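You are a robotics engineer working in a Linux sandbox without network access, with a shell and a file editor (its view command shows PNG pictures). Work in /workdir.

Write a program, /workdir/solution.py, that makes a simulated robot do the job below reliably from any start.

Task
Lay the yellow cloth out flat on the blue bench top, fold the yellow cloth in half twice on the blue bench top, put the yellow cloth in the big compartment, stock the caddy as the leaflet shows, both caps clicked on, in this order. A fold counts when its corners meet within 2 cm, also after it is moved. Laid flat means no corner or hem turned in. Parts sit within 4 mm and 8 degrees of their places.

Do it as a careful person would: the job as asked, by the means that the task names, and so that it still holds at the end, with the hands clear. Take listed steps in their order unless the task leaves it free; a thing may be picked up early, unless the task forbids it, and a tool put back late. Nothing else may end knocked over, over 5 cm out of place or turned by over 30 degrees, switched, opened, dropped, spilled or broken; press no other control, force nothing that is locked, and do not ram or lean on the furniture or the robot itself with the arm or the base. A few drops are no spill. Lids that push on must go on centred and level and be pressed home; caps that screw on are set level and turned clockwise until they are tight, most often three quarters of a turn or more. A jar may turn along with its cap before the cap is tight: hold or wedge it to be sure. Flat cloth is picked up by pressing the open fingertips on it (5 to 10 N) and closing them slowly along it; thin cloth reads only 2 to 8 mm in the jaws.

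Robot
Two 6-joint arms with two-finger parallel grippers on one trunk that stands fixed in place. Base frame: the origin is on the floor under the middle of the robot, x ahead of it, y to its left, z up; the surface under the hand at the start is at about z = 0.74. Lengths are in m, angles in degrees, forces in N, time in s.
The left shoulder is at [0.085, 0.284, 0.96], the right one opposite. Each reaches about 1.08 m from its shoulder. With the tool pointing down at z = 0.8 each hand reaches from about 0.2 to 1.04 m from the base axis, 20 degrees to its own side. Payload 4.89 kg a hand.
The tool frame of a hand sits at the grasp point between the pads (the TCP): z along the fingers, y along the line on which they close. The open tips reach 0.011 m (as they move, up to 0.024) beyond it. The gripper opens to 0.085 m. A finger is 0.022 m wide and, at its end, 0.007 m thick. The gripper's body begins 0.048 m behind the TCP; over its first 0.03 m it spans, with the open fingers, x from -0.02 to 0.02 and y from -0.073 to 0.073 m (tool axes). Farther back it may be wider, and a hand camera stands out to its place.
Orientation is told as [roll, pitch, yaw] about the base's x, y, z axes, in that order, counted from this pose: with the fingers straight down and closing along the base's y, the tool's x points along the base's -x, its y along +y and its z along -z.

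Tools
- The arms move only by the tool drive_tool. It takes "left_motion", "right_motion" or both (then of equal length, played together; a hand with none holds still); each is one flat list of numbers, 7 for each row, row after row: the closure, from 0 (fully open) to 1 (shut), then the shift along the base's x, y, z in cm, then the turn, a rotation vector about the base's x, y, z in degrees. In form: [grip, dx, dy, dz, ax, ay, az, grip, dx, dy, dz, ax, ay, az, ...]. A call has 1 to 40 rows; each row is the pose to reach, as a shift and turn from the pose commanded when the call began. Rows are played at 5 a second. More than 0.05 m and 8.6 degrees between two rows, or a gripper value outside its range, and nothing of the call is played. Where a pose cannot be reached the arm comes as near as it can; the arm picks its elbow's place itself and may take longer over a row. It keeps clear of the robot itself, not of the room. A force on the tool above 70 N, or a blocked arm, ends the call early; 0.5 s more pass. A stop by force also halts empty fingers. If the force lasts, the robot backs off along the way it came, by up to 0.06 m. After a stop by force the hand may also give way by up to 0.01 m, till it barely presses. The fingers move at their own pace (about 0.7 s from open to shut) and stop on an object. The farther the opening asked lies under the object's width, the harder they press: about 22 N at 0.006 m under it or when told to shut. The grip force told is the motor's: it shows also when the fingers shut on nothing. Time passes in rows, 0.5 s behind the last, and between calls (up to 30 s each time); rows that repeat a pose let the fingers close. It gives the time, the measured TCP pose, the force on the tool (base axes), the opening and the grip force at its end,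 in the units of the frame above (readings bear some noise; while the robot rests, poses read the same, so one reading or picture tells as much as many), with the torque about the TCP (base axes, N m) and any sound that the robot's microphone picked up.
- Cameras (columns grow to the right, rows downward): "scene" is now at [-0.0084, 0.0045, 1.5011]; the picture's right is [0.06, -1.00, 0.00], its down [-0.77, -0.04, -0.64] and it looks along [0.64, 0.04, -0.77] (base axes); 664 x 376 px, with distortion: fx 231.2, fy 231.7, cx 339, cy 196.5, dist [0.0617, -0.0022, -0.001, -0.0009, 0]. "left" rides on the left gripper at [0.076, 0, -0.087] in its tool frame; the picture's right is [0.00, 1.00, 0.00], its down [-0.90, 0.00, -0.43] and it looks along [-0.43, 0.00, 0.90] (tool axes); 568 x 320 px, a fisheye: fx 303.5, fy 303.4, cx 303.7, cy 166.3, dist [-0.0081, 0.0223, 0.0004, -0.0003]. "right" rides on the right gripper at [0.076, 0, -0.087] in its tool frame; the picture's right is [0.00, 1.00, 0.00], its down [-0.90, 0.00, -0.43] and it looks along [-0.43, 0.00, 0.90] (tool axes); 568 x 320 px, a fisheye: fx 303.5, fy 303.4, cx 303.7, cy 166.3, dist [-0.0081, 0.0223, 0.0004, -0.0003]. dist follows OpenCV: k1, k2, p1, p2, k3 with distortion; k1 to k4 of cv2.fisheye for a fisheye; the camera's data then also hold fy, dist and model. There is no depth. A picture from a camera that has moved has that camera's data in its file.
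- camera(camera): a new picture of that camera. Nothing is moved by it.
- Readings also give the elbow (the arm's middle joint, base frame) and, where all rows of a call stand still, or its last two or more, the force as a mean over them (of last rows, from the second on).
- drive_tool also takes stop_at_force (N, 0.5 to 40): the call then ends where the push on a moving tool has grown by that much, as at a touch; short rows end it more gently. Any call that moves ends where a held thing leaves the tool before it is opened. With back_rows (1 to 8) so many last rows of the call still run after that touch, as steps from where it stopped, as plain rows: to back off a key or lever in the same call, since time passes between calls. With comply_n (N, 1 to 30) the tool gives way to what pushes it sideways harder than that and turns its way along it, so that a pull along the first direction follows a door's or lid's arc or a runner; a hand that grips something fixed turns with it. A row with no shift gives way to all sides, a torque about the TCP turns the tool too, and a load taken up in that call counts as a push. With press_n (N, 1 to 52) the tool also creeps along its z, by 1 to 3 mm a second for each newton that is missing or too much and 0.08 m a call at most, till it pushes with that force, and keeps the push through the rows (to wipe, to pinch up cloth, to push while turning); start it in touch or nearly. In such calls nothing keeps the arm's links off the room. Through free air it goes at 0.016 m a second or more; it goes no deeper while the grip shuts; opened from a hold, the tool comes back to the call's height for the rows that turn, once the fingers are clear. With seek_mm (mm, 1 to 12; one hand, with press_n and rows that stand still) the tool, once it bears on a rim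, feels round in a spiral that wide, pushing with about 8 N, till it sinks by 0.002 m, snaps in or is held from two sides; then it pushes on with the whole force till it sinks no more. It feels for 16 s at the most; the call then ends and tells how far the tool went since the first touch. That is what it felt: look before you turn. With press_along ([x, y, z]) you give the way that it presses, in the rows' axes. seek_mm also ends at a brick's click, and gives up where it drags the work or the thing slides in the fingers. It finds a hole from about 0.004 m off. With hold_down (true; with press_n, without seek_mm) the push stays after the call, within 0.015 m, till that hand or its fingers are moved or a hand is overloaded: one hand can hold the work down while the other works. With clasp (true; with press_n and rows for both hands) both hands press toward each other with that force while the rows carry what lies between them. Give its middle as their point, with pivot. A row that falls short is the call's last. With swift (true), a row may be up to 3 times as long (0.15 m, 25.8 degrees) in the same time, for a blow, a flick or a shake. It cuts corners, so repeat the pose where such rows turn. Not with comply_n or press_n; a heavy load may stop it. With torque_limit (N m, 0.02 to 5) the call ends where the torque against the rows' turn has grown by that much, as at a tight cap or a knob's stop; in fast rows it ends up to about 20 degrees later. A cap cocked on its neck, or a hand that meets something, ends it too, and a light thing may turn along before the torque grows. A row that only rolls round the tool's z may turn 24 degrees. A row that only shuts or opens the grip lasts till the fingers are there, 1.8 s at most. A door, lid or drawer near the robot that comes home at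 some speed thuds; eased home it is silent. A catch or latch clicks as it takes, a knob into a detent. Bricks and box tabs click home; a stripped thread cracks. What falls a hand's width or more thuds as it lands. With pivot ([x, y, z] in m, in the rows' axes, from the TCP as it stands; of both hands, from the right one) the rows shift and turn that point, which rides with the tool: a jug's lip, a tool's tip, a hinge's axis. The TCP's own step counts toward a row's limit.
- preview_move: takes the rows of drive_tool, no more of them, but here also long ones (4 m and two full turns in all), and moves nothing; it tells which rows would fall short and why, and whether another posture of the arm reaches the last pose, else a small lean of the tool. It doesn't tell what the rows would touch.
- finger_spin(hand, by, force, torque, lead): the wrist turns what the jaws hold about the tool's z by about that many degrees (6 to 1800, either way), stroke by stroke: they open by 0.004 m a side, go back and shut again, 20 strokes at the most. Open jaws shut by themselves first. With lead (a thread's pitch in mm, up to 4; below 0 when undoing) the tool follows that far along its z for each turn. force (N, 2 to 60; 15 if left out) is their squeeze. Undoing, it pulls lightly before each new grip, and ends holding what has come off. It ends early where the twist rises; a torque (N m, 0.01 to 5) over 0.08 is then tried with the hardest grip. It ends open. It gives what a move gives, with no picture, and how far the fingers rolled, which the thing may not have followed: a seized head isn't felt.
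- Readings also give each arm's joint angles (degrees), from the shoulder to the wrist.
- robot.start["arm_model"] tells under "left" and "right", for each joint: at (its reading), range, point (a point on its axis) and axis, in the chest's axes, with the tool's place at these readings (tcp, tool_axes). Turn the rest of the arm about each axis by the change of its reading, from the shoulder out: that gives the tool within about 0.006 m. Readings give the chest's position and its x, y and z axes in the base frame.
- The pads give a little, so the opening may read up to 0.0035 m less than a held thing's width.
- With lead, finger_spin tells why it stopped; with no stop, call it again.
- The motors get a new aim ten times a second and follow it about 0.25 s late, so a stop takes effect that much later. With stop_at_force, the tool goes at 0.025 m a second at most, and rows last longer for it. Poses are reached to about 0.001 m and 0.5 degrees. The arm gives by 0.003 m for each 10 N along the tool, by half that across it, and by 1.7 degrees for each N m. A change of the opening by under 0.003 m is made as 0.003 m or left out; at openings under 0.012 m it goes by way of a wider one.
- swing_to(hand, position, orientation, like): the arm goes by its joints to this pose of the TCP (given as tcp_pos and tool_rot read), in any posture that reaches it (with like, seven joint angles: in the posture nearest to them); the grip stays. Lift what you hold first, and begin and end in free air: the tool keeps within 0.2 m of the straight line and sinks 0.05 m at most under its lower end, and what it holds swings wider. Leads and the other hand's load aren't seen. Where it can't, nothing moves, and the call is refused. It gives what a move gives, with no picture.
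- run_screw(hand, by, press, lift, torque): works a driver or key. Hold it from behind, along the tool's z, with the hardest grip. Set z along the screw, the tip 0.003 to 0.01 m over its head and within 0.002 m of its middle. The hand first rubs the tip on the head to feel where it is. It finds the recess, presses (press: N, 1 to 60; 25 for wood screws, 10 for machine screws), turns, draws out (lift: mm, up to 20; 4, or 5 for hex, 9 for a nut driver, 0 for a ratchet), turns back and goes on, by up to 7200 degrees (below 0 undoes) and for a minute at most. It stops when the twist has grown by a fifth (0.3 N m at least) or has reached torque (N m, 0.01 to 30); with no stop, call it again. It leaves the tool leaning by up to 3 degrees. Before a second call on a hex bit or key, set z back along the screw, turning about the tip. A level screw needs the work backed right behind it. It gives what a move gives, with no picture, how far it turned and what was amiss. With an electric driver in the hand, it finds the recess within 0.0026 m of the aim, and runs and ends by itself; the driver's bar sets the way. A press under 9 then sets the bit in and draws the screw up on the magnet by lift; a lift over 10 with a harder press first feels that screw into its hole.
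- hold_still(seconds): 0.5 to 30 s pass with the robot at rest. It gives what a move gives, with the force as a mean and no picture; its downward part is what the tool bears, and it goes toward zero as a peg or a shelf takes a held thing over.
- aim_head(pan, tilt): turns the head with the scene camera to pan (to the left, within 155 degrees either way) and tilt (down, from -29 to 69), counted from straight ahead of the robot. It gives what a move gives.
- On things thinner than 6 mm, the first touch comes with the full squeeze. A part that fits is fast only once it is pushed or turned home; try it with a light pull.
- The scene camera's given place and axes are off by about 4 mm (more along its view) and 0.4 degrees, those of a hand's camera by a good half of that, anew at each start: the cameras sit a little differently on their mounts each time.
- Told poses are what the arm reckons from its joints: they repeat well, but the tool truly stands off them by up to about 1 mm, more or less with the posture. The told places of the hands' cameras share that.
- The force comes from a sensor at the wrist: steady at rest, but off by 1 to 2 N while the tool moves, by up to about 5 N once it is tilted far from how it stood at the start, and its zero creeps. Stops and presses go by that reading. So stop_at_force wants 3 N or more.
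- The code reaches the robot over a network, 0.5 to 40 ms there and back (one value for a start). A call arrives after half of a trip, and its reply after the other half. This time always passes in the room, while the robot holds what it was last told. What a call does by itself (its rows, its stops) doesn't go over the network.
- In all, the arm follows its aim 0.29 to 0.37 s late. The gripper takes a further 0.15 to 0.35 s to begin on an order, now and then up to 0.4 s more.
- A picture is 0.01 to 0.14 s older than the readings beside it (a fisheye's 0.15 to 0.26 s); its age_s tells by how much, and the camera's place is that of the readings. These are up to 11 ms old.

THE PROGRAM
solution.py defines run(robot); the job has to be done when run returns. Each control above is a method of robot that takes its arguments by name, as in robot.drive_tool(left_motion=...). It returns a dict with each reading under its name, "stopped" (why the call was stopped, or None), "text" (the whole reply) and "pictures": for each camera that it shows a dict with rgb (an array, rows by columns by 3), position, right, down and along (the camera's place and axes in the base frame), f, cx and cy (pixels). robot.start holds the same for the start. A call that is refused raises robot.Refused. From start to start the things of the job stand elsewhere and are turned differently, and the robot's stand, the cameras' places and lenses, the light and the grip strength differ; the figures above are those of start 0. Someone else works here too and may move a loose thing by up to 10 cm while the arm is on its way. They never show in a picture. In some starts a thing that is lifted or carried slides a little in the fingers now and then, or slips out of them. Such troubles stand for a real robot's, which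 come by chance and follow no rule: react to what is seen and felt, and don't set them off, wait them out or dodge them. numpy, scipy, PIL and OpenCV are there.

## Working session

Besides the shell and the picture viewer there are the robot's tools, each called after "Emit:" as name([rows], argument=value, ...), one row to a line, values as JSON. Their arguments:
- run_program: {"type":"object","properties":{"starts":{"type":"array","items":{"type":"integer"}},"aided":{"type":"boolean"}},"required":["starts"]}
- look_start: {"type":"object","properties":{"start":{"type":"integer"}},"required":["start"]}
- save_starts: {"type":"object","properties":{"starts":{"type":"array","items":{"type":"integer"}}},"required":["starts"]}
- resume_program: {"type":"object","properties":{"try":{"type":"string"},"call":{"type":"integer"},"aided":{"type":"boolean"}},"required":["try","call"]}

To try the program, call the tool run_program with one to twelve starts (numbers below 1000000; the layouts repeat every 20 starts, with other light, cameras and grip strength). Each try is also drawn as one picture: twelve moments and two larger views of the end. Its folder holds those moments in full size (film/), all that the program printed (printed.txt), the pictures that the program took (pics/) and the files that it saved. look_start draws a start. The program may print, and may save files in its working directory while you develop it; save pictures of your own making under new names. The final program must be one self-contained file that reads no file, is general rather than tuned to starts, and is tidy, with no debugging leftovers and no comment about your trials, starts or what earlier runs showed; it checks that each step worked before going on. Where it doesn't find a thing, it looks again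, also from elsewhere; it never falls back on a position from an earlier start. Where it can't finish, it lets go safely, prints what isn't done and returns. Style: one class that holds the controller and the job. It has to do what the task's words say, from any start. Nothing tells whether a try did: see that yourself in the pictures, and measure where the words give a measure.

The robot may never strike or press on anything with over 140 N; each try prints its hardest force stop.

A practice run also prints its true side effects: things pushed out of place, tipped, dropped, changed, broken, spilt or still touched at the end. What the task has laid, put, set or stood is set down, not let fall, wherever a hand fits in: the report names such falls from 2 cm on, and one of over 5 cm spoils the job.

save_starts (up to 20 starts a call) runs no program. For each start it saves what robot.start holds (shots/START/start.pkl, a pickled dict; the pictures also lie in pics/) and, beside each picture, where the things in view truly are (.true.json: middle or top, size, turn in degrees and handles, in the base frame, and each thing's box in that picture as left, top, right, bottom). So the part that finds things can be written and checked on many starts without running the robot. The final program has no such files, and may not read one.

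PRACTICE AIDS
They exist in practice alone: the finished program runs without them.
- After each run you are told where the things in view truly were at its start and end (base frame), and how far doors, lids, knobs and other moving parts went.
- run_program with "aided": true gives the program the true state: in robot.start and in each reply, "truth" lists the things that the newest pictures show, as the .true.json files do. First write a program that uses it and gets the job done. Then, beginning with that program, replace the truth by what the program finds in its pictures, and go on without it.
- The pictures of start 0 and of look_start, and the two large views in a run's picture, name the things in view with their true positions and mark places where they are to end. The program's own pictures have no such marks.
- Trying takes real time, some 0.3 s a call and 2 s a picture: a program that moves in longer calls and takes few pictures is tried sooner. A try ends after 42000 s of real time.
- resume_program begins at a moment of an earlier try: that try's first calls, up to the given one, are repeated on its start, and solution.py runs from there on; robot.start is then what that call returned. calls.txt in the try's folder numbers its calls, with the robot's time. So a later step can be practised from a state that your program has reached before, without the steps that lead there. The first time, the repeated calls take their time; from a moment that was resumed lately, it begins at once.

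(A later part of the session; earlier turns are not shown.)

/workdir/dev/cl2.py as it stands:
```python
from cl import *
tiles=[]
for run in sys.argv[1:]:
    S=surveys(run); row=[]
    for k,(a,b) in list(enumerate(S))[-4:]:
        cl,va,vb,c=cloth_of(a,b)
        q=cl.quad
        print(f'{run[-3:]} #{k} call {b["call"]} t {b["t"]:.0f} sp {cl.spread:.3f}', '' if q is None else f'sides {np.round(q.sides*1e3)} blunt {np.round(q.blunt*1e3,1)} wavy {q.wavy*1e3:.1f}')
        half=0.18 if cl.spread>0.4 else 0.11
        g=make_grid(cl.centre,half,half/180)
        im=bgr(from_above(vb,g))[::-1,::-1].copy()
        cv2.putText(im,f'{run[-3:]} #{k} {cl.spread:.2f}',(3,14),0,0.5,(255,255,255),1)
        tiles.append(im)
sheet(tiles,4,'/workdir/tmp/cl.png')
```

Emit:
run_program(starts=[236,237,238,239,240,241,242,243,244,245,246,247])

```text
start 236: the program ran to its end; ended at 589 s after 271 calls; force stops 0; side effects: none; picture: runs/091_start236/film.png
truly, at the start (base frame, m): yellow cloth middle [0.542, -0.01, 0.76], its own corners [[0.436, -0.017, 0.741], [0.529, -0.019, 0.741], [0.634, 0.082, 0.746], [0.5, -0.072, 0.741]], 21% lying open; blue bench top top [0.73, 0.37, 0.74], turned -90.0 degrees; big compartment top [0.609, 0.372, 0.748], turned -88.0 degrees; cleaning caddy middle [0.611, 0.313, 0.756], turned -88.0 degrees; spray bottle middle [0.431, 0.265, 0.794], turned -169.0 degrees; dust puffer middle [0.434, 0.352, 0.8], turned -93.0 degrees; gel pot middle [0.424, 0.164, 0.766], turned -93.0 degrees; key brush middle [0.379, 0.416, 0.781], turned 23.0 degrees; swab tube middle [0.366, 0.174, 0.779], turned -64.0 degrees; spray cap middle [0.361, 0.324, 0.752], turned -53.0 degrees; swab tube cap middle [0.365, 0.127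, 0.748], turned 73.0 degrees; caddy leaflet middle [0.86, 0.305, 0.873], turned -94.0 degrees; stock tray middle [0.432, 0.31, 0.746], turned -93.0 degrees
truly, at the end (base frame, m): yellow cloth middle [0.609, 0.381, 0.752], its own corners [[0.548, 0.305, 0.751], [0.537, 0.308, 0.749], [0.544, 0.309, 0.753], [0.547, 0.31, 0.749]], 27% lying open; blue bench top top [0.73, 0.37, 0.74], turned -90.0 degrees; big compartment top [0.609, 0.372, 0.748], turned -88.0 degrees; cleaning caddy middle [0.611, 0.313, 0.756], turned -88.0 degrees; spray bottle middle [0.674, 0.243, 0.798], turned 133.0 degrees; dust puffer middle [0.676, 0.187, 0.804], turned 146.0 degrees; gel pot middle [0.552, 0.21, 0.77], turned -93.0 degrees; key brush middle [0.612, 0.241, 0.789], turned -17.0 degrees; swab tube middle [0.616, 0.185, 0.787], turned -64.0 degrees; spray cap middle [0.674, 0.243, 0.84], turned -64.0 degrees; swab tube cap middle [0.616, 0.185, 0.826], turned 63.0 degrees; stock tray middle [0.432, 0.31, 0.746], turned -93.0 degrees
The job is done.

start 237: the program ran to its end; ended at 570 s after 278 calls; force stops 0; side effects: none; picture: runs/091_start237/film.png
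truly, at the start (base frame, m): yellow cloth middle [0.445, -0.169, 0.76], its own corners [[0.341, -0.201, 0.741], [0.446, -0.187, 0.741], [0.534, -0.067, 0.741], [0.445, -0.237, 0.741]], 24% lying open; blue bench top top [0.68, 0.27, 0.74], turned -90.0 degrees; big compartment top [0.568, 0.163, 0.748], turned 88.0 degrees; cleaning caddy middle [0.57, 0.222, 0.756], turned 88.0 degrees; spray bottle middle [0.304, 0.215, 0.79], turned -81.0 degrees; dust puffer middle [0.366, 0.289, 0.8], turned -107.0 degrees; gel pot middle [0.368, 0.054, 0.766], turned -90.0 degrees; key brush middle [0.336, 0.392, 0.781], turned -57.0 degrees; swab tube middle [0.368, 0.148, 0.783], turned -90.0 degrees; spray cap middle [0.368, 0.35, 0.756], turned -90.0 degrees; swab tube cap middle [0.427, 0.15, 0.748], turned 130.0 degrees; caddy leaflet middle [0.8, 0.25, 0.873], turned -89.0 degrees; stock tray middle [0.368, 0.2, 0.746], turned -90.0 degrees
truly, at the end (base frame, m): yellow cloth middle [0.569, 0.17, 0.752], its own corners [[0.499, 0.101, 0.751], [0.499, 0.1, 0.753], [0.498, 0.101, 0.757], [0.498, 0.105, 0.749]], 26% lying open; blue bench top top [0.68, 0.27, 0.74], turned -90.0 degrees; big compartment top [0.568, 0.163, 0.748], turned 88.0 degrees; cleaning caddy middle [0.57, 0.222, 0.756], turned 88.0 degrees; spray bottle middle [0.514, 0.296, 0.798], turned -30.0 degrees; dust puffer middle [0.517, 0.353, 0.804], turned -157.0 degrees; gel pot middle [0.636, 0.319, 0.77], turned -80.0 degrees; key brush middle [0.572, 0.294, 0.789], turned -17.0 degrees; swab tube middle [0.575, 0.35, 0.787], turned -89.0 degrees; spray cap middle [0.514, 0.296, 0.84], turned -13.0 degrees; swab tube cap middle [0.575, 0.35, 0.826], turned 132.0 degrees
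The job is done.

start 238: the program ran to its end; ended at 609 s after 282 calls; force stops 0; side effects: none; picture: runs/091_start238/film.png
truly, at the start (base frame, m): yellow cloth middle [0.663, -0.188, 0.762], its own corners [[0.561, -0.231, 0.741], [0.667, -0.206, 0.741], [0.741, -0.075, 0.752], [0.677, -0.262, 0.741]], 20% lying open; blue bench top top [0.78, 0.27, 0.74], turned -90.0 degrees; big compartment top [0.651, 0.275, 0.748], turned -90.0 degrees; cleaning caddy middle [0.65, 0.216, 0.756], turned -90.0 degrees; spray bottle middle [0.404, 0.316, 0.79], turned 135.0 degrees; dust puffer middle [0.467, 0.243, 0.8], turned -89.0 degrees; gel pot middle [0.471, 0.055, 0.766], turned -89.0 degrees; key brush middle [0.414, 0.119, 0.781], turned 113.0 degrees; swab tube middle [0.469, 0.149, 0.783], turned -89.0 degrees; spray cap middle [0.455, 0.313, 0.756], turned -72.0 degrees; swab tube cap middle [0.408, 0.191, 0.748], turned -141.0 degrees; stock tray middle [0.468, 0.201, 0.746], turned -89.0 degrees; caddy leaflet middle [0.922, 0.301, 0.873], turned -77.0 degrees
truly, at the end (base frame, m): yellow cloth middle [0.65, 0.281, 0.752], its own corners [[0.579, 0.211, 0.751], [0.581, 0.212, 0.753], [0.579, 0.211, 0.755], [0.581, 0.214, 0.749]], 26% lying open; blue bench top top [0.78, 0.27, 0.74], turned -90.0 degrees; big compartment top [0.651, 0.275, 0.748], turned -90.0 degrees; cleaning caddy middle [0.65, 0.216, 0.756], turned -90.0 degrees; spray bottle middle [0.71, 0.143, 0.798], turned 75.0 degrees; dust puffer middle [0.708, 0.089, 0.804], turned 16.0 degrees; gel pot middle [0.587, 0.117, 0.77], turned -78.0 degrees; key brush middle [0.651, 0.144, 0.789], turned 72.0 degrees; swab tube middle [0.65, 0.088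, 0.787], turned -81.0 degrees; spray cap middle [0.71, 0.143, 0.84], turned -76.0 degrees; swab tube cap middle [0.65, 0.088, 0.826], turned -112.0 degrees
The job is done.

start 239: the program ran to its end; ended at 606 s after 273 calls; force stops 0; side effects: none; picture: runs/091_start239/film.png
truly, at the start (base frame, m): yellow cloth middle [0.546, -0.144, 0.758], its own corners [[0.431, -0.165, 0.741], [0.531, -0.14, 0.741], [0.624, -0.04, 0.742], [0.539, -0.221, 0.742]], 26% lying open; blue bench top top [0.73, 0.32, 0.74], turned -90.0 degrees; big compartment top [0.613, 0.303, 0.748], turned -93.0 degrees; cleaning caddy middle [0.61, 0.244, 0.756], turned -93.0 degrees; spray bottle middle [0.412, 0.392, 0.794], turned -44.0 degrees; dust puffer middle [0.418, 0.292, 0.8], turned -90.0 degrees; gel pot middle [0.418, 0.104, 0.766], turned -90.0 degrees; key brush middle [0.358, 0.341, 0.781], turned 54.0 degrees; swab tube middle [0.36, 0.126, 0.779], turned -172.0 degrees; spray cap middle [0.362, 0.437, 0.752], turned 104.0 degrees; swab tube cap middle [0.358, 0.289, 0.748], turned 99.0 degrees; stock tray middle [0.418, 0.25, 0.746], turned -90.0 degrees; caddy leaflet middle [0.885, 0.255, 0.873], turned -80.0 degrees
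truly, at the end (base frame, m): yellow cloth middle [0.615, 0.308, 0.752], its own corners [[0.539, 0.247, 0.75], [0.538, 0.245, 0.751], [0.542, 0.239, 0.758], [0.55, 0.242, 0.758]], 27% lying open; blue bench top top [0.73, 0.32, 0.74], turned -90.0 degrees; big compartment top [0.613, 0.303, 0.748], turned -93.0 degrees; cleaning caddy middle [0.61, 0.244, 0.756], turned -93.0 degrees; spray bottle middle [0.667, 0.169, 0.798], turned -105.0 degrees; dust puffer middle [0.665, 0.114, 0.804], turned 20.0 degrees; gel pot middle [0.544, 0.147, 0.77], turned -90.0 degrees; key brush middle [0.606, 0.172, 0.789], turned 3.0 degrees; swab tube middle [0.605, 0.116, 0.787], turned -171.0 degrees; spray cap middle [0.667, 0.169, 0.84], turned 135.0 degrees; swab tube cap middle [0.605, 0.116, 0.826], turned 130.0 degrees
The job is done.

start 240: the program ran to its end; ended at 632 s after 295 calls; force stops 0; side effects: none; picture: runs/091_start240/film.png
truly, at the start (base frame, m): yellow cloth middle [0.639, -0.17, 0.762], its own corners [[0.54, -0.207, 0.741], [0.647, -0.199, 0.741], [0.723, -0.066, 0.741], [0.604, -0.197, 0.79]], 19% lying open; blue bench top top [0.78, 0.32, 0.74], turned -90.0 degrees; big compartment top [0.646, 0.291, 0.748], turned -91.0 degrees; cleaning caddy middle [0.645, 0.232, 0.756], turned -91.0 degrees; spray bottle middle [0.468, 0.353, 0.794], turned -90.0 degrees; dust puffer middle [0.468, 0.292, 0.8], turned -90.0 degrees; gel pot middle [0.468, 0.104, 0.766], turned -90.0 degrees; key brush middle [0.41, 0.153, 0.781], turned -115.0 degrees; swab tube middle [0.481, 0.238, 0.783], turned 47.0 degrees; spray cap middle [0.447, 0.406, 0.756], turned -69.0 degrees; swab tube cap middle [0.468, 0.157, 0.752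], turned -90.0 degrees; caddy leaflet middle [0.9, 0.328, 0.873], turned -95.0 degrees; stock tray middle [0.468, 0.25, 0.746], turned -90.0 degrees
truly, at the end (base frame, m): yellow cloth middle [0.647, 0.29, 0.752], its own corners [[0.582, 0.215, 0.756], [0.581, 0.232, 0.756], [0.577, 0.216, 0.751], [0.577, 0.218, 0.752]], 25% lying open; blue bench top top [0.78, 0.32, 0.74], turned -90.0 degrees; big compartment top [0.646, 0.291, 0.748], turned -91.0 degrees; cleaning caddy middle [0.645, 0.232, 0.756], turned -91.0 degrees; spray bottle middle [0.705, 0.159, 0.798], turned -148.0 degrees; dust puffer middle [0.703, 0.102, 0.804], turned -100.0 degrees; gel pot middle [0.581, 0.133, 0.77], turned -90.0 degrees; key brush middle [0.644, 0.161, 0.789], turned -75.0 degrees; swab tube middle [0.644, 0.104, 0.787], turned 45.0 degrees; spray cap middle [0.705, 0.159, 0.84], turned -70.0 degrees; swab tube cap middle [0.644, 0.104, 0.826], turned 0.0 degrees
The job is done.

start 241: the program ran to its end; ended at 713 s after 341 calls; force stops 0; side effects: none; picture: runs/091_start241/film.png
truly, at the start (base frame, m): yellow cloth middle [0.573, -0.243, 0.757], its own corners [[0.462, -0.228, 0.746], [0.578, -0.243, 0.741], [0.663, -0.16, 0.741], [0.511, -0.279, 0.757]], 21% lying open; blue bench top top [0.68, 0.17, 0.74], turned -90.0 degrees; big compartment top [0.558, 0.165, 0.748], turned -93.0 degrees; cleaning caddy middle [0.555, 0.106, 0.756], turned -93.0 degrees; spray bottle middle [0.383, 0.207, 0.794], turned -90.0 degrees; dust puffer middle [0.383, 0.146, 0.8], turned -90.0 degrees; gel pot middle [0.384, -0.042, 0.766], turned -90.0 degrees; key brush middle [0.397, 0.297, 0.781], turned -106.0 degrees; swab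 tube middle [0.31, 0.146, 0.779], turned -87.0 degrees; spray cap middle [0.31, 0.221, 0.752], turned -40.0 degrees; swab tube cap middle [0.396, 0.033, 0.752], turned 115.0 degrees; caddy leaflet middle [0.837, 0.198, 0.873], turned -73.0 degrees; stock tray middle [0.384, 0.103, 0.746], turned -90.0 degrees
truly, at the end (base frame, m): yellow cloth middle [0.558, 0.172, 0.753], its own corners [[0.488, 0.103, 0.751], [0.48, 0.11, 0.754], [0.481, 0.108, 0.755], [0.488, 0.107, 0.749]], 26% lying open; blue bench top top [0.68, 0.17, 0.74], turned -90.0 degrees; big compartment top [0.558, 0.165, 0.748], turned -93.0 degrees; cleaning caddy middle [0.555, 0.106, 0.756], turned -93.0 degrees; spray bottle middle [0.613, 0.03, 0.798], turned -150.0 degrees; dust puffer middle [0.608, -0.026, 0.804], turned 70.0 degrees; gel pot middle [0.488, 0.009, 0.77], turned -90.0 degrees; key brush middle [0.551, 0.033, 0.789], turned -156.0 degrees; swab tube middle [0.55, -0.022, 0.787], turned -87.0 degrees; spray cap middle [0.613, 0.03, 0.84], turned -10.0 degrees; swab tube cap middle [0.55, -0.022, 0.826], turned 155.0 degrees; orange staff t-shirt middle [0.677, 0.797, 0.788], its own corners (two of the hem, then the upper outer ends) [[0.686, 0.703, 0.748], [0.658, 0.807, 0.746], [0.807, 0.717, 0.756], [0.618, 0.728, 0.745]], the middle of its top edge [0.71, 0.908, 0.748], 12% lying open
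The job is done.

start 242: the program ran to its end; ended at 563 s after 267 calls; force stops 0; side effects: none; picture: runs/091_start242/film.png
truly, at the start (base frame, m): yellow cloth middle [0.731, -0.175, 0.762], its own corners [[0.637, -0.234, 0.741], [0.739, -0.191, 0.741], [0.779, -0.057, 0.742], [0.727, -0.229, 0.741]], 20% lying open; blue bench top top [0.83, 0.27, 0.74], turned -90.0 degrees; big compartment top [0.703, 0.259, 0.748], turned -90.0 degrees; cleaning caddy middle [0.703, 0.2, 0.756], turned -90.0 degrees; spray bottle middle [0.518, 0.303, 0.794], turned -90.0 degrees; dust puffer middle [0.518, 0.242, 0.8], turned -90.0 degrees; gel pot middle [0.518, 0.054, 0.766], turned -90.0 degrees; key brush middle [0.569, 0.424, 0.752], turned 151.0 degrees; swab tube middle [0.459, 0.2, 0.779], turned -178.0 degrees; spray cap middle [0.494, 0.394, 0.752], turned -82.0 degrees; swab tube cap middle [0.496, 0.16, 0.752], turned -179.0 degrees; stock tray middle [0.518, 0.2, 0.746], turned -90.0 degrees; caddy leaflet middle [0.926, 0.273, 0.873], turned -90.0 degrees
truly, at the end (base frame, m): yellow cloth middle [0.704, 0.266, 0.752], its own corners [[0.636, 0.194, 0.751], [0.636, 0.194, 0.752], [0.633, 0.193, 0.756], [0.632, 0.205, 0.757]], 25% lying open; blue bench top top [0.83, 0.27, 0.74], turned -90.0 degrees; big compartment top [0.703, 0.259, 0.748], turned -90.0 degrees; cleaning caddy middle [0.703, 0.2, 0.756], turned -90.0 degrees; spray bottle middle [0.764, 0.128, 0.798], turned -150.0 degrees; dust puffer middle [0.762, 0.071, 0.804], turned 60.0 degrees; gel pot middle [0.641, 0.099, 0.77], turned -90.0 degrees; key brush middle [0.702, 0.129, 0.789], turned 95.0 degrees; swab tube middle [0.704, 0.071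, 0.787], turned -177.0 degrees; spray cap middle [0.764, 0.128, 0.84], turned 14.0 degrees; swab tube cap middle [0.704, 0.071, 0.826], turned -179.0 degrees
The job is done.

start 243: the program ran to its end; ended at 899 s after 408 calls; force stops 0; side effects: none; picture: runs/091_start243/film.png
truly, at the start (base frame, m): yellow cloth middle [0.514, -0.145, 0.759], its own corners [[0.399, -0.161, 0.741], [0.497, -0.142, 0.741], [0.591, -0.063, 0.741], [0.504, -0.207, 0.764]], 20% lying open; blue bench top top [0.68, 0.27, 0.74], turned -90.0 degrees; big compartment top [0.546, 0.278, 0.748], turned -92.0 degrees; cleaning caddy middle [0.544, 0.219, 0.756], turned -92.0 degrees; spray bottle middle [0.341, 0.397, 0.79], turned -166.0 degrees; dust puffer middle [0.35, 0.241, 0.8], turned -92.0 degrees; gel pot middle [0.344, 0.053, 0.766], turned -92.0 degrees; key brush middle [0.348, 0.189, 0.785], turned -92.0 degrees; swab tube middle [0.347, 0.147, 0.783], turned -92.0 degrees; spray cap middle [0.354, 0.349, 0.756], turned -92.0 degrees; swab tube cap middle [0.346, 0.106, 0.752], turned -92.0 degrees; stock tray middle [0.349, 0.199, 0.746], turned -92.0 degrees; caddy leaflet middle [0.777, 0.234, 0.873], turned -86.0 degrees
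truly, at the end (base frame, m): yellow cloth middle [0.547, 0.274, 0.753], its own corners [[0.476, 0.203, 0.751], [0.476, 0.206, 0.752], [0.486, 0.197, 0.756], [0.48, 0.212, 0.757]], 25% lying open; blue bench top top [0.68, 0.27, 0.74], turned -90.0 degrees; big compartment top [0.546, 0.278, 0.748], turned -92.0 degrees; cleaning caddy middle [0.544, 0.219, 0.756], turned -92.0 degrees; spray bottle middle [0.603, 0.145, 0.798], turned 134.0 degrees; dust puffer middle [0.6, 0.089, 0.804], turned 108.0 degrees; gel pot middle [0.478, 0.121, 0.77], turned -92.0 degrees; key brush middle [0.541, 0.148, 0.789], turned -142.0 degrees; swab tube middle [0.541, 0.092, 0.787], turned -163.0 degrees; spray cap middle [0.603, 0.145, 0.84], turned -173.0 degrees; swab tube cap middle [0.541, 0.092, 0.826], turned -3.0 degrees
The job is done.

start 244: the program ran to its end; ended at 732 s after 357 calls; force stops 0; side effects: none; picture: runs/091_start244/film.png
truly, at the start (base frame, m): yellow cloth middle [0.591, -0.251, 0.76], its own corners [[0.5, -0.308, 0.741], [0.6, -0.264, 0.741], [0.653, -0.13, 0.743], [0.588, -0.314, 0.741]], 21% lying open; blue bench top top [0.73, 0.17, 0.74], turned -90.0 degrees; big compartment top [0.615, 0.149, 0.748], turned -95.0 degrees; cleaning caddy middle [0.609, 0.09, 0.756], turned -95.0 degrees; spray bottle middle [0.406, 0.206, 0.794], turned 85.0 degrees; dust puffer middle [0.418, 0.142, 0.8], turned -90.0 degrees; gel pot middle [0.418, -0.046, 0.766], turned -90.0 degrees; key brush middle [0.361, 0.064, 0.781], turned -87.0 degrees; swab tube middle [0.434, 0.082, 0.783], turned -13.0 degrees; spray cap middle [0.361, 0.135, 0.752], turned -90.0 degrees; swab tube cap middle [0.418, 0.007, 0.752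], turned -90.0 degrees; caddy leaflet middle [0.869, 0.153, 0.873], turned -88.0 degrees; stock tray middle [0.418, 0.1, 0.746], turned -90.0 degrees
truly, at the end (base frame, m): yellow cloth middle [0.616, 0.156, 0.752], its own corners [[0.542, 0.09, 0.751], [0.542, 0.089, 0.753], [0.543, 0.088, 0.759], [0.544, 0.093, 0.765]], 26% lying open; blue bench top top [0.73, 0.17, 0.74], turned -90.0 degrees; big compartment top [0.615, 0.149, 0.748], turned -95.0 degrees; cleaning caddy middle [0.609, 0.09, 0.756], turned -95.0 degrees; spray bottle middle [0.663, 0.013, 0.798], turned 135.0 degrees; dust puffer middle [0.658, -0.042, 0.804], turned 60.0 degrees; gel pot middle [0.538, -0.004, 0.77], turned -90.0 degrees; key brush middle [0.603, 0.019, 0.789], turned -138.0 degrees; swab tube middle [0.598, -0.038, 0.787], turned -14.0 degrees; spray cap middle [0.663, 0.013, 0.84], turned -61.0 degrees; swab tube cap middle [0.598, -0.038, 0.826], turned 0.0 degrees; orange staff t-shirt middle [0.727, 0.797, 0.788], its own corners (two of the hem, then the upper outer ends) [[0.736, 0.703, 0.748], [0.708, 0.807, 0.746], [0.857, 0.717, 0.756], [0.668, 0.728, 0.745]], the middle of its top edge [0.76, 0.908, 0.748], 12% lying open
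The job is done.

start 245: the program ran to its end; ended at 993 s after 443 calls; force stops 0; side effects: none; picture: runs/091_start245/film.png
truly, at the start (base frame, m): yellow cloth middle [0.621, -0.146, 0.76], its own corners [[0.523, -0.205, 0.741], [0.627, -0.16, 0.741], [0.678, -0.029, 0.741], [0.611, -0.205, 0.743]], 24% lying open; blue bench top top [0.83, 0.32, 0.74], turned -90.0 degrees; big compartment top [0.712, 0.312, 0.748], turned -94.0 degrees; cleaning caddy middle [0.708, 0.254, 0.756], turned -94.0 degrees; spray bottle middle [0.532, 0.358, 0.794], turned -90.0 degrees; dust puffer middle [0.532, 0.297, 0.8], turned -90.0 degrees; gel pot middle [0.534, 0.109, 0.766], turned -90.0 degrees; key brush middle [0.498, 0.45, 0.781], turned -171.0 degrees; swab tube middle [0.541, 0.164, 0.783], turned 41.0 degrees; spray cap middle [0.531, 0.405, 0.756], turned -90.0 degrees; swab tube cap middle [0.458, 0.2, 0.748], turned 14.0 degrees; stock tray middle [0.533, 0.255, 0.746], turned -90.0 degrees
truly, at the end (base frame, m): yellow cloth middle [0.714, 0.315, 0.753], its own corners [[0.65, 0.241, 0.765], [0.646, 0.26, 0.769], [0.64, 0.246, 0.749], [0.642, 0.26, 0.765]], 26% lying open; blue bench top top [0.83, 0.32, 0.74], turned -90.0 degrees; big compartment top [0.712, 0.312, 0.748], turned -94.0 degrees; cleaning caddy middle [0.708, 0.254, 0.756], turned -94.0 degrees; spray bottle middle [0.763, 0.176, 0.798], turned -149.0 degrees; dust puffer middle [0.76, 0.121, 0.804], turned 30.0 degrees; gel pot middle [0.639, 0.158, 0.77], turned -90.0 degrees; key brush middle [0.703, 0.182, 0.789], turned 139.0 degrees; swab tube middle [0.699, 0.126, 0.787], turned -19.0 degrees; spray cap middle [0.763, 0.176, 0.84],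 turned 0.0 degrees; swab tube cap middle [0.699, 0.126, 0.826], turned 44.0 degrees
The job is done.

start 246: the program ran to its end; ended at 710 s after 325 calls; force stops 0; side effects: none; picture: runs/091_start246/film.png
truly, at the start (base frame, m): yellow cloth middle [0.535, -0.118, 0.761], its own corners [[0.434, -0.134, 0.741], [0.541, -0.131, 0.741], [0.609, -0.034, 0.765], [0.488, -0.17, 0.741]], 21% lying open; blue bench top top [0.73, 0.27, 0.74], turned -90.0 degrees; big compartment top [0.622, 0.241, 0.748], turned -99.0 degrees; cleaning caddy middle [0.613, 0.183, 0.756], turned -99.0 degrees; spray bottle middle [0.439, 0.3, 0.794], turned -107.0 degrees; dust puffer middle [0.418, 0.242, 0.8], turned -90.0 degrees; gel pot middle [0.418, 0.054, 0.766], turned -90.0 degrees; key brush middle [0.36, 0.118, 0.781], turned 38.0 degrees; swab tube middle [0.418, 0.148, 0.783], turned -90.0 degrees; spray cap middle [0.418, 0.35, 0.756], turned -90.0 degrees; swab tube cap middle [0.418, 0.107, 0.752], turned -90.0 degrees; stock tray middle [0.418, 0.2, 0.746], turned -90.0 degrees; caddy leaflet middle [0.886, 0.183, 0.873], turned -82.0 degrees
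truly, at the end (base frame, m): yellow cloth middle [0.62, 0.248, 0.752], its own corners [[0.537, 0.193, 0.754], [0.539, 0.198, 0.749], [0.535, 0.204, 0.761], [0.534, 0.198, 0.756]], 26% lying open; blue bench top top [0.73, 0.27, 0.74], turned -90.0 degrees; big compartment top [0.622, 0.241, 0.748], turned -99.0 degrees; cleaning caddy middle [0.613, 0.183, 0.756], turned -99.0 degrees; spray bottle middle [0.662, 0.103, 0.798], turned -56.0 degrees; dust puffer middle [0.653, 0.048, 0.804], turned 71.0 degrees; gel pot middle [0.536, 0.094, 0.77], turned -90.0 degrees; key brush middle [0.601, 0.113, 0.789], turned -12.0 degrees; swab tube middle [0.592, 0.056, 0.787], turned -90.0 degrees; spray cap middle [0.662, 0.103, 0.84], turned 11.0 degrees; swab tube cap middle [0.592, 0.056, 0.826], turned -1.0 degrees
The job is done.

start 247: the program ran to its end; ended at 657 s after 313 calls; force stops 0; side effects: none; picture: runs/091_start247/film.png
truly, at the start (base frame, m): yellow cloth middle [0.619, -0.31, 0.76], its own corners [[0.517, -0.328, 0.741], [0.61, -0.303, 0.741], [0.72, -0.212, 0.741], [0.568, -0.352, 0.767]], 19% lying open; blue bench top top [0.78, 0.17, 0.74], turned -90.0 degrees; big compartment top [0.639, 0.164, 0.748], turned -86.0 degrees; cleaning caddy middle [0.644, 0.105, 0.756], turned -86.0 degrees; spray bottle middle [0.404, 0.121, 0.79], turned -128.0 degrees; dust puffer middle [0.468, 0.142, 0.8], turned -90.0 degrees; gel pot middle [0.468, -0.046, 0.766], turned -90.0 degrees; key brush middle [0.474, 0.072, 0.785], turned 29.0 degrees; swab tube middle [0.455, 0.195, 0.783], turned -55.0 degrees; spray cap middle [0.425, 0.293, 0.752], turned 72.0 degrees; swab tube cap middle [0.468, 0.007, 0.752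], turned -90.0 degrees; stock tray middle [0.468, 0.1, 0.746], turned -90.0 degrees
truly, at the end (base frame, m): yellow cloth middle [0.639, 0.171, 0.752], its own corners [[0.583, 0.093, 0.75], [0.581, 0.094, 0.749], [0.574, 0.093, 0.756], [0.573, 0.093, 0.751]], 27% lying open; blue bench top top [0.78, 0.17, 0.74], turned -90.0 degrees; big compartment top [0.639, 0.164, 0.748], turned -86.0 degrees; cleaning caddy middle [0.644, 0.105, 0.756], turned -86.0 degrees; spray bottle middle [0.71, 0.037, 0.798], turned -178.0 degrees; dust puffer middle [0.714, -0.019, 0.804], turned 40.0 degrees; gel pot middle [0.591, 0.0, 0.77], turned -90.0 degrees; key brush middle [0.65, 0.033, 0.789], turned -10.0 degrees; swab tube middle [0.654, -0.022, 0.787], turned -55.0 degrees; spray cap middle [0.71, 0.037, 0.84], turned 162.0 degrees; swab tube cap middle [0.654, -0.022, 0.826], turned -40.0 degrees
The job is done.
```

```bash
cd /workdir/dev && cmp ../solution.py ../tmp/solution_091.py && echo same && cat > e68.py <<'EOF'
import numpy as np, itertools, math
# start: cloth corners, caddy (x,y,turn), bottle, puffer, pot, brush, tube
D={
236:([[0.548,0.305,0.751],[0.537,0.308,0.749],[0.544,0.309,0.753],[0.547,0.31,0.749]],(0.611,0.313,-88),(0.674,0.243),(0.676,0.187),(0.552,0.21),(0.612,0.241),(0.616,0.185)),
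237:([[0.499,0.101,0.751],[0.499,0.1,0.753],[0.498,0.101,0.757],[0.498,0.105,0.749]],(0.57,0.222,88),(0.514,0.296),(0.517,0.353),(0.636,0.319),(0.572,0.294),(0.575,0.35)),
238:([[0.579,0.211,0.751],[0.581,0.212,0.753],[0.579,0.211,0.755],[0.581,0.214,0.749]],(0.65,0.216,-90),(0.71,0.143),(0.708,0.089),(0.587,0.117),(0.651,0.144),(0.65,0.088)),
239:([[0.539,0.247,0.75],[0.538,0.245,0.751],[0.542,0.239,0.758],[0.55,0.242,0.758]],(0.61,0.244,-93),(0.667,0.169),(0.665,0.114),(0.544,0.147),(0.606,0.172),(0.605,0.116)),
240:([[0.582,0.215,0.756],[0.581,0.232,0.756],[0.577,0.216,0.751],[0.577,0.218,0.752]],(0.645,0.232,-91),(0.705,0.159),(0.703,0.102),(0.581,0.133),(0.644,0.161),(0.644,0.104)),
241:([[0.488,0.103,0.751],[0.48,0.11,0.754],[0.481,0.108,0.755],[0.488,0.107,0.749]],(0.555,0.106,-93),(0.613,0.03),(0.608,-0.026),(0.488,0.009),(0.551,0.033),(0.55,-0.022)),
242:([[0.636,0.194,0.751],[0.636,0.194,0.752],[0.633,0.193,0.756],[0.632,0.205,0.757]],(0.703,0.2,-90),(0.764,0.128),(0.762,0.071),(0.641,0.099),(0.702,0.129),(0.704,0.071)),
243:([[0.476,0.203,0.751],[0.476,0.206,0.752],[0.486,0.197,0.756],[0.48,0.212,0.757]],(0.544,0.219,-92),(0.603,0.145),(0.6,0.089),(0.478,0.121),(0.541,0.148),(0.541,0.092)),
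244:([[0.542,0.09,0.751],[0.542,0.089,0.753],[0.543,0.088,0.759],[0.544,0.093,0.765]],(0.609,0.09,-95),(0.663,0.013),(0.658,-0.042),(0.538,-0.004),(0.603,0.019),(0.598,-0.038)),
245:([[0.65,0.241,0.765],[0.646,0.26,0.769],[0.64,0.246,0.749],[0.642,0.26,0.765]],(0.708,0.254,-94),(0.763,0.176),(0.76,0.121),(0.639,0.158),(0.703,0.182),(0.699,0.126)),
246:([[0.537,0.193,0.754],[0.539,0.198,0.749],[0.535,0.204,0.761],[0.534,0.198,0.756]],(0.613,0.183,-99),(0.662,0.103),(0.653,0.048),(0.536,0.094),(0.601,0.113),(0.592,0.056)),
247:([[0.583,0.093,0.75],[0.581,0.094,0.749],[0.574,0.093,0.756],[0.573,0.093,0.751]],(0.644,0.105,-86),(0.71,0.037),(0.714,-0.019),(0.591,0.0),(0.65,0.033),(0.654,-0.022))}
H=[(.072,.06),(.128,.06),(.1,-.062),(.072,0),(.128,0)]
for k,(c,(x,y,t),*P) in D.items():
    c=np.array(c); d3=[np.linalg.norm(a-b)*1e3 for a,b in itertools.combinations(c,2)]
    R=np.array([[math.cos(math.radians(t)),-math.sin(math.radians(t))],[math.sin(math.radians(t)),math.cos(math.radians(t))]])
    print(k,'corners',np.round(d3),'max %.1f'%max(d3),'parts',[round(1e3*np.linalg.norm(np.array([x,y])+R@h-p),1).item() for h,p in zip(np.array(H),P)])
EOF
python e68.py; python cl2.py $(cd ../runs; ls -d 091_*) | cut -c1-150
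```

```text
same
236 corners [12.  6.  5.  8. 10.  5.] max 11.6 parts [0.5, 0.6, 1.0, 1.5, 0.5]
237 corners [2. 6. 5. 4. 6. 9.] max 8.9 parts [1.5, 2.7, 0.9, 0.5, 0.5]
238 corners [3. 4. 4. 3. 4. 7.] max 7.0 parts [1.0, 2.2, 1.4, 1.0, 0.0]
239 corners [ 2. 12. 14. 10. 14.  9.] max 14.5 parts [0.9, 2.0, 1.2, 0.3, 1.7]
240 corners [17.  7.  7. 17. 15.  2.] max 17.2 parts [1.3, 1.0, 0.3, 1.0, 1.2]
241 corners [11.  9.  4.  2. 10.  9.] max 11.0 parts [2.1, 1.1, 0.4, 1.1, 1.7]
242 corners [ 1.  6. 13.  5. 13. 12.] max 13.2 parts [1.0, 1.4, 1.0, 1.4, 1.4]
243 corners [ 3. 13. 12. 14.  9. 16.] max 16.2 parts [1.6, 0.5, 0.6, 1.1, 1.7]
244 corners [ 2.  8. 14.  6. 13.  8.] max 14.5 parts [0.5, 0.8, 0.6, 0.8, 0.5]
245 corners [20. 20. 21. 25.  6. 21.] max 25.1 parts [2.0, 1.6, 0.6, 0.2, 0.3]
246 corners [ 7. 13.  6. 14.  9.  8.] max 14.0 parts [1.1, 1.1, 0.1, 1.3, 1.1]
247 corners [ 2. 11. 10. 10.  8.  5.] max 10.8 parts [1.2, 1.3, 2.1, 1.0, 1.3]
236 #3 call 98 t 216 sp 1.012 sides [296. 297. 296. 295.] blunt [4.8 1.5 4.9 2. ] wavy 3.9
236 #4 call 115 t 253 sp 0.522 sides [310. 152. 297. 146.] blunt [11.5  7.5  1.4  0.4] wavy 7.5
236 #5 call 136 t 316 sp 0.275 sides [155. 158. 152. 153.] blunt [3.8 5.2 9.2 1.7] wavy 5.6
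236 #6 call 156 t 386 sp 0.296 sides [162. 166. 161. 153.] blunt [ 5.6  4.2 10.1  1.9] wavy 3.1
237 #3 call 100 t 206 sp 0.978 sides [290. 293. 290. 290.] blunt [3.9 3.3 0.1 0.4] wavy 2.1
237 #4 call 117 t 241 sp 0.496 sides [302. 149. 291. 141.] blunt [12.9  7.2  0.4  1.4] wavy 4.7
237 #5 call 138 t 299 sp 0.257 sides [151. 145. 148. 152.] blunt [3.1 1.6 6.4 1.5] wavy 5.5
237 #6 call 157 t 365 sp 0.277 sides [153. 155. 153. 158.] blunt [1.8 5.1 2.8 4.9] wavy 3.3
238 #3 call 98 t 219 sp 1.006 sides [293. 297. 296. 295.] blunt [3.6 4.5 1.  1.7] wavy 2.7
238 #4 call 115 t 252 sp 0.511 sides [300. 150. 296. 147.] blunt [15.3  5.8  1.1  0.7] wavy 6.3
238 #5 call 136 t 317 sp 0.263 sides [153. 146. 152. 152.] blunt [3.4 0.4 4.9 1.4] wavy 2.1
238 #6 call 156 t 386 sp 0.282 sides [158. 154. 159. 153.] blunt [3.6 1.2 4.6 2.2] wavy 1.1
239 #3 call 99 t 218 sp 1.007 sides [297. 297. 295. 292.] blunt [3.8 3.7 4.7 1. ] wavy 2.9
239 #4 call 116 t 258 sp 0.512 sides [299. 149. 296. 148.] blunt [6.7 5.  0.4 1.4] wavy 5.1
239 #5 call 137 t 325 sp 0.261 sides [151. 149. 146. 152.] blunt [1.2 3.8 1.8 2.9] wavy 0.9
239 #6 call 157 t 395 sp 0.278 sides [157. 153. 149. 161.] blunt [5.9 4.3 2.4 2.2] wavy 1.8
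240 #4 call 122 t 259 sp 1.001 sides [292. 293. 295. 296.] blunt [3.8 1.9 1.6 2.3] wavy 2.7
240 #5 call 139 t 295 sp 0.511 sides [304. 148. 296. 146.] blunt [4.9 4.4 1.6 1.5] wavy 3.0
240 #6 call 160 t 359 sp 0.260 sides [152. 148. 150. 149.] blunt [3.1 1.6 1.9 2.8] wavy 1.3
240 #7 call 180 t 426 sp 0.286 sides [164. 153. 160. 152.] blunt [4.  1.9 2.  4.7] wavy 1.5
241 #6 call 159 t 346 sp 1.003 sides [296. 293. 296. 293.] blunt [3.3 2.6 3.9 2.4] wavy 2.2
241 #7 call 178 t 381 sp 0.511 sides [300. 152. 298. 144.] blunt [11.   6.7  2.   0.3] wavy 8.2
241 #8 call 199 t 438 sp 0.266 sides [151. 153. 148. 152.] blunt [2.1 4.7 3.7 1.3] wavy 1.2
241 #9 call 226 t 510 sp 0.287 sides [162. 158. 151. 159.] blunt [4.7 5.3 3.5 3.2] wavy 1.1
242 #3 call 94 t 202 sp 0.992 sides [298. 292. 289. 294.] blunt [4.5 1.1 1.3 4. ] wavy 1.8
242 #4 call 111 t 233 sp 0.502 sides [295. 149. 298. 143.] blunt [10.2  6.4  1.1  1.7] wavy 6.0
242 #5 call 132 t 295 sp 0.259 sides [151. 147. 149. 150.] blunt [1.7 1.1 1.8 2.2] wavy 1.0
242 #6 call 152 t 363 sp 0.273 sides [155. 155. 158. 146.] blunt [0.4 4.1 2.8 2.9] wavy 1.8
243 #11 call 232 t 523 sp 0.988 sides [295. 294. 287. 292.] blunt [5.  0.9 5.7 4.2] wavy 4.0
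243 #12 call 249 t 559 sp 0.498 sides [306. 147. 292. 140.] blunt [10.9  7.8  1.1  3.1] wavy 6.1
243 #13 call 270 t 621 sp 0.256 sides [151. 148. 145. 149.] blunt [3.1 4.2 1.5 2. ] wavy 1.9
243 #14 call 290 t 690 sp 0.277 sides [161. 151. 154. 153.] blunt [4.1 5.9 0.3 3.6] wavy 1.5
244 #7 call 180 t 370 sp 0.993 sides [293. 293. 294. 293.] blunt [1.5 4.  5.3 1.8] wavy 2.8
244 #8 call 197 t 402 sp 0.510 sides [298. 148. 295. 148.] blunt [1.8 5.2 0.4 1.5] wavy 3.2
244 #9 call 218 t 459 sp 0.263 sides [153. 149. 151. 149.] blunt [1.6 2.6 3.8 1.5] wavy 1.1
244 #10 call 240 t 528 sp 0.275 sides [152. 158. 151. 154.] blunt [2.1 2.2 3.3 0.8] wavy 1.0
245 #12 call 269 t 608 sp 0.975 sides [286. 292. 288. 294.] blunt [8.5 1.1 2.6 0.7] wavy 1.8
245 #13 call 286 t 649 sp 0.507 sides [303. 147. 297. 147.] blunt [12.6  6.8  0.1 10.5] wavy 3.9
245 #14 call 307 t 713 sp 0.259 sides [157. 144. 147. 151.] blunt [ 2.9 10.9  3.3  1. ] wavy 3.0
245 #15 call 327 t 783 sp 0.275 sides [154. 154. 148. 162.] blunt [6.7 4.4 2.8 1.7] wavy 2.0
246 #6 call 152 t 338 sp 0.996 sides [297. 293. 293. 291.] blunt [4.8 1.  3.2 1.2] wavy 1.9
246 #7 call 169 t 372 sp 0.516 sides [300. 148. 296. 151.] blunt [8.9 3.5 0.2 0.5] wavy 4.6
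246 #8 call 190 t 434 sp 0.264 sides [153. 150. 148. 152.] blunt [1.4 3.5 1.3 2.2] wavy 1.7
246 #9 call 210 t 504 sp 0.281 sides [160. 158. 147. 159.] blunt [5.7 8.1 2.3 5.9] wavy 1.5
247 #5 call 131 t 286 sp 1.015 sides [299. 293. 291. 301.] blunt [3.7 2.3 1.6 0.9] wavy 2.9
247 #6 call 148 t 316 sp 0.513 sides [304. 154. 297. 142.] blunt [5.5 9.4 0.6 0.4] wavy 6.2
247 #7 call 169 t 379 sp 0.273 sides [156. 156. 153. 150.] blunt [1.9 2.6 7.4 1. ] wavy 2.5
247 #8 call 189 t 446 sp 0.291 sides [161. 161. 163. 149.] blunt [3.5 1.9 9.8 1.3] wavy 1.4
```

View /workdir/tmp/cl.png

```text
read_image /workdir/tmp/cl.png failed: ret.returncode=1, ret.stderr=b'convert: the picture is 1440x4320 pixels; each side may be at most 4096\n'
```

```bash
cd /workdir/tmp && python -c "
import cv2,numpy as np
a=cv2.imread('cl.png'); h=a.shape[0]//2
b=np.hstack([a[:h],a[h:]]); b=cv2.resize(b,None,fx=.66,fy=.66,interpolation=cv2.INTER_AREA); cv2.imwrite('a.png',b); print(b.shape)"
```

```text
(1426, 1901, 3)
```

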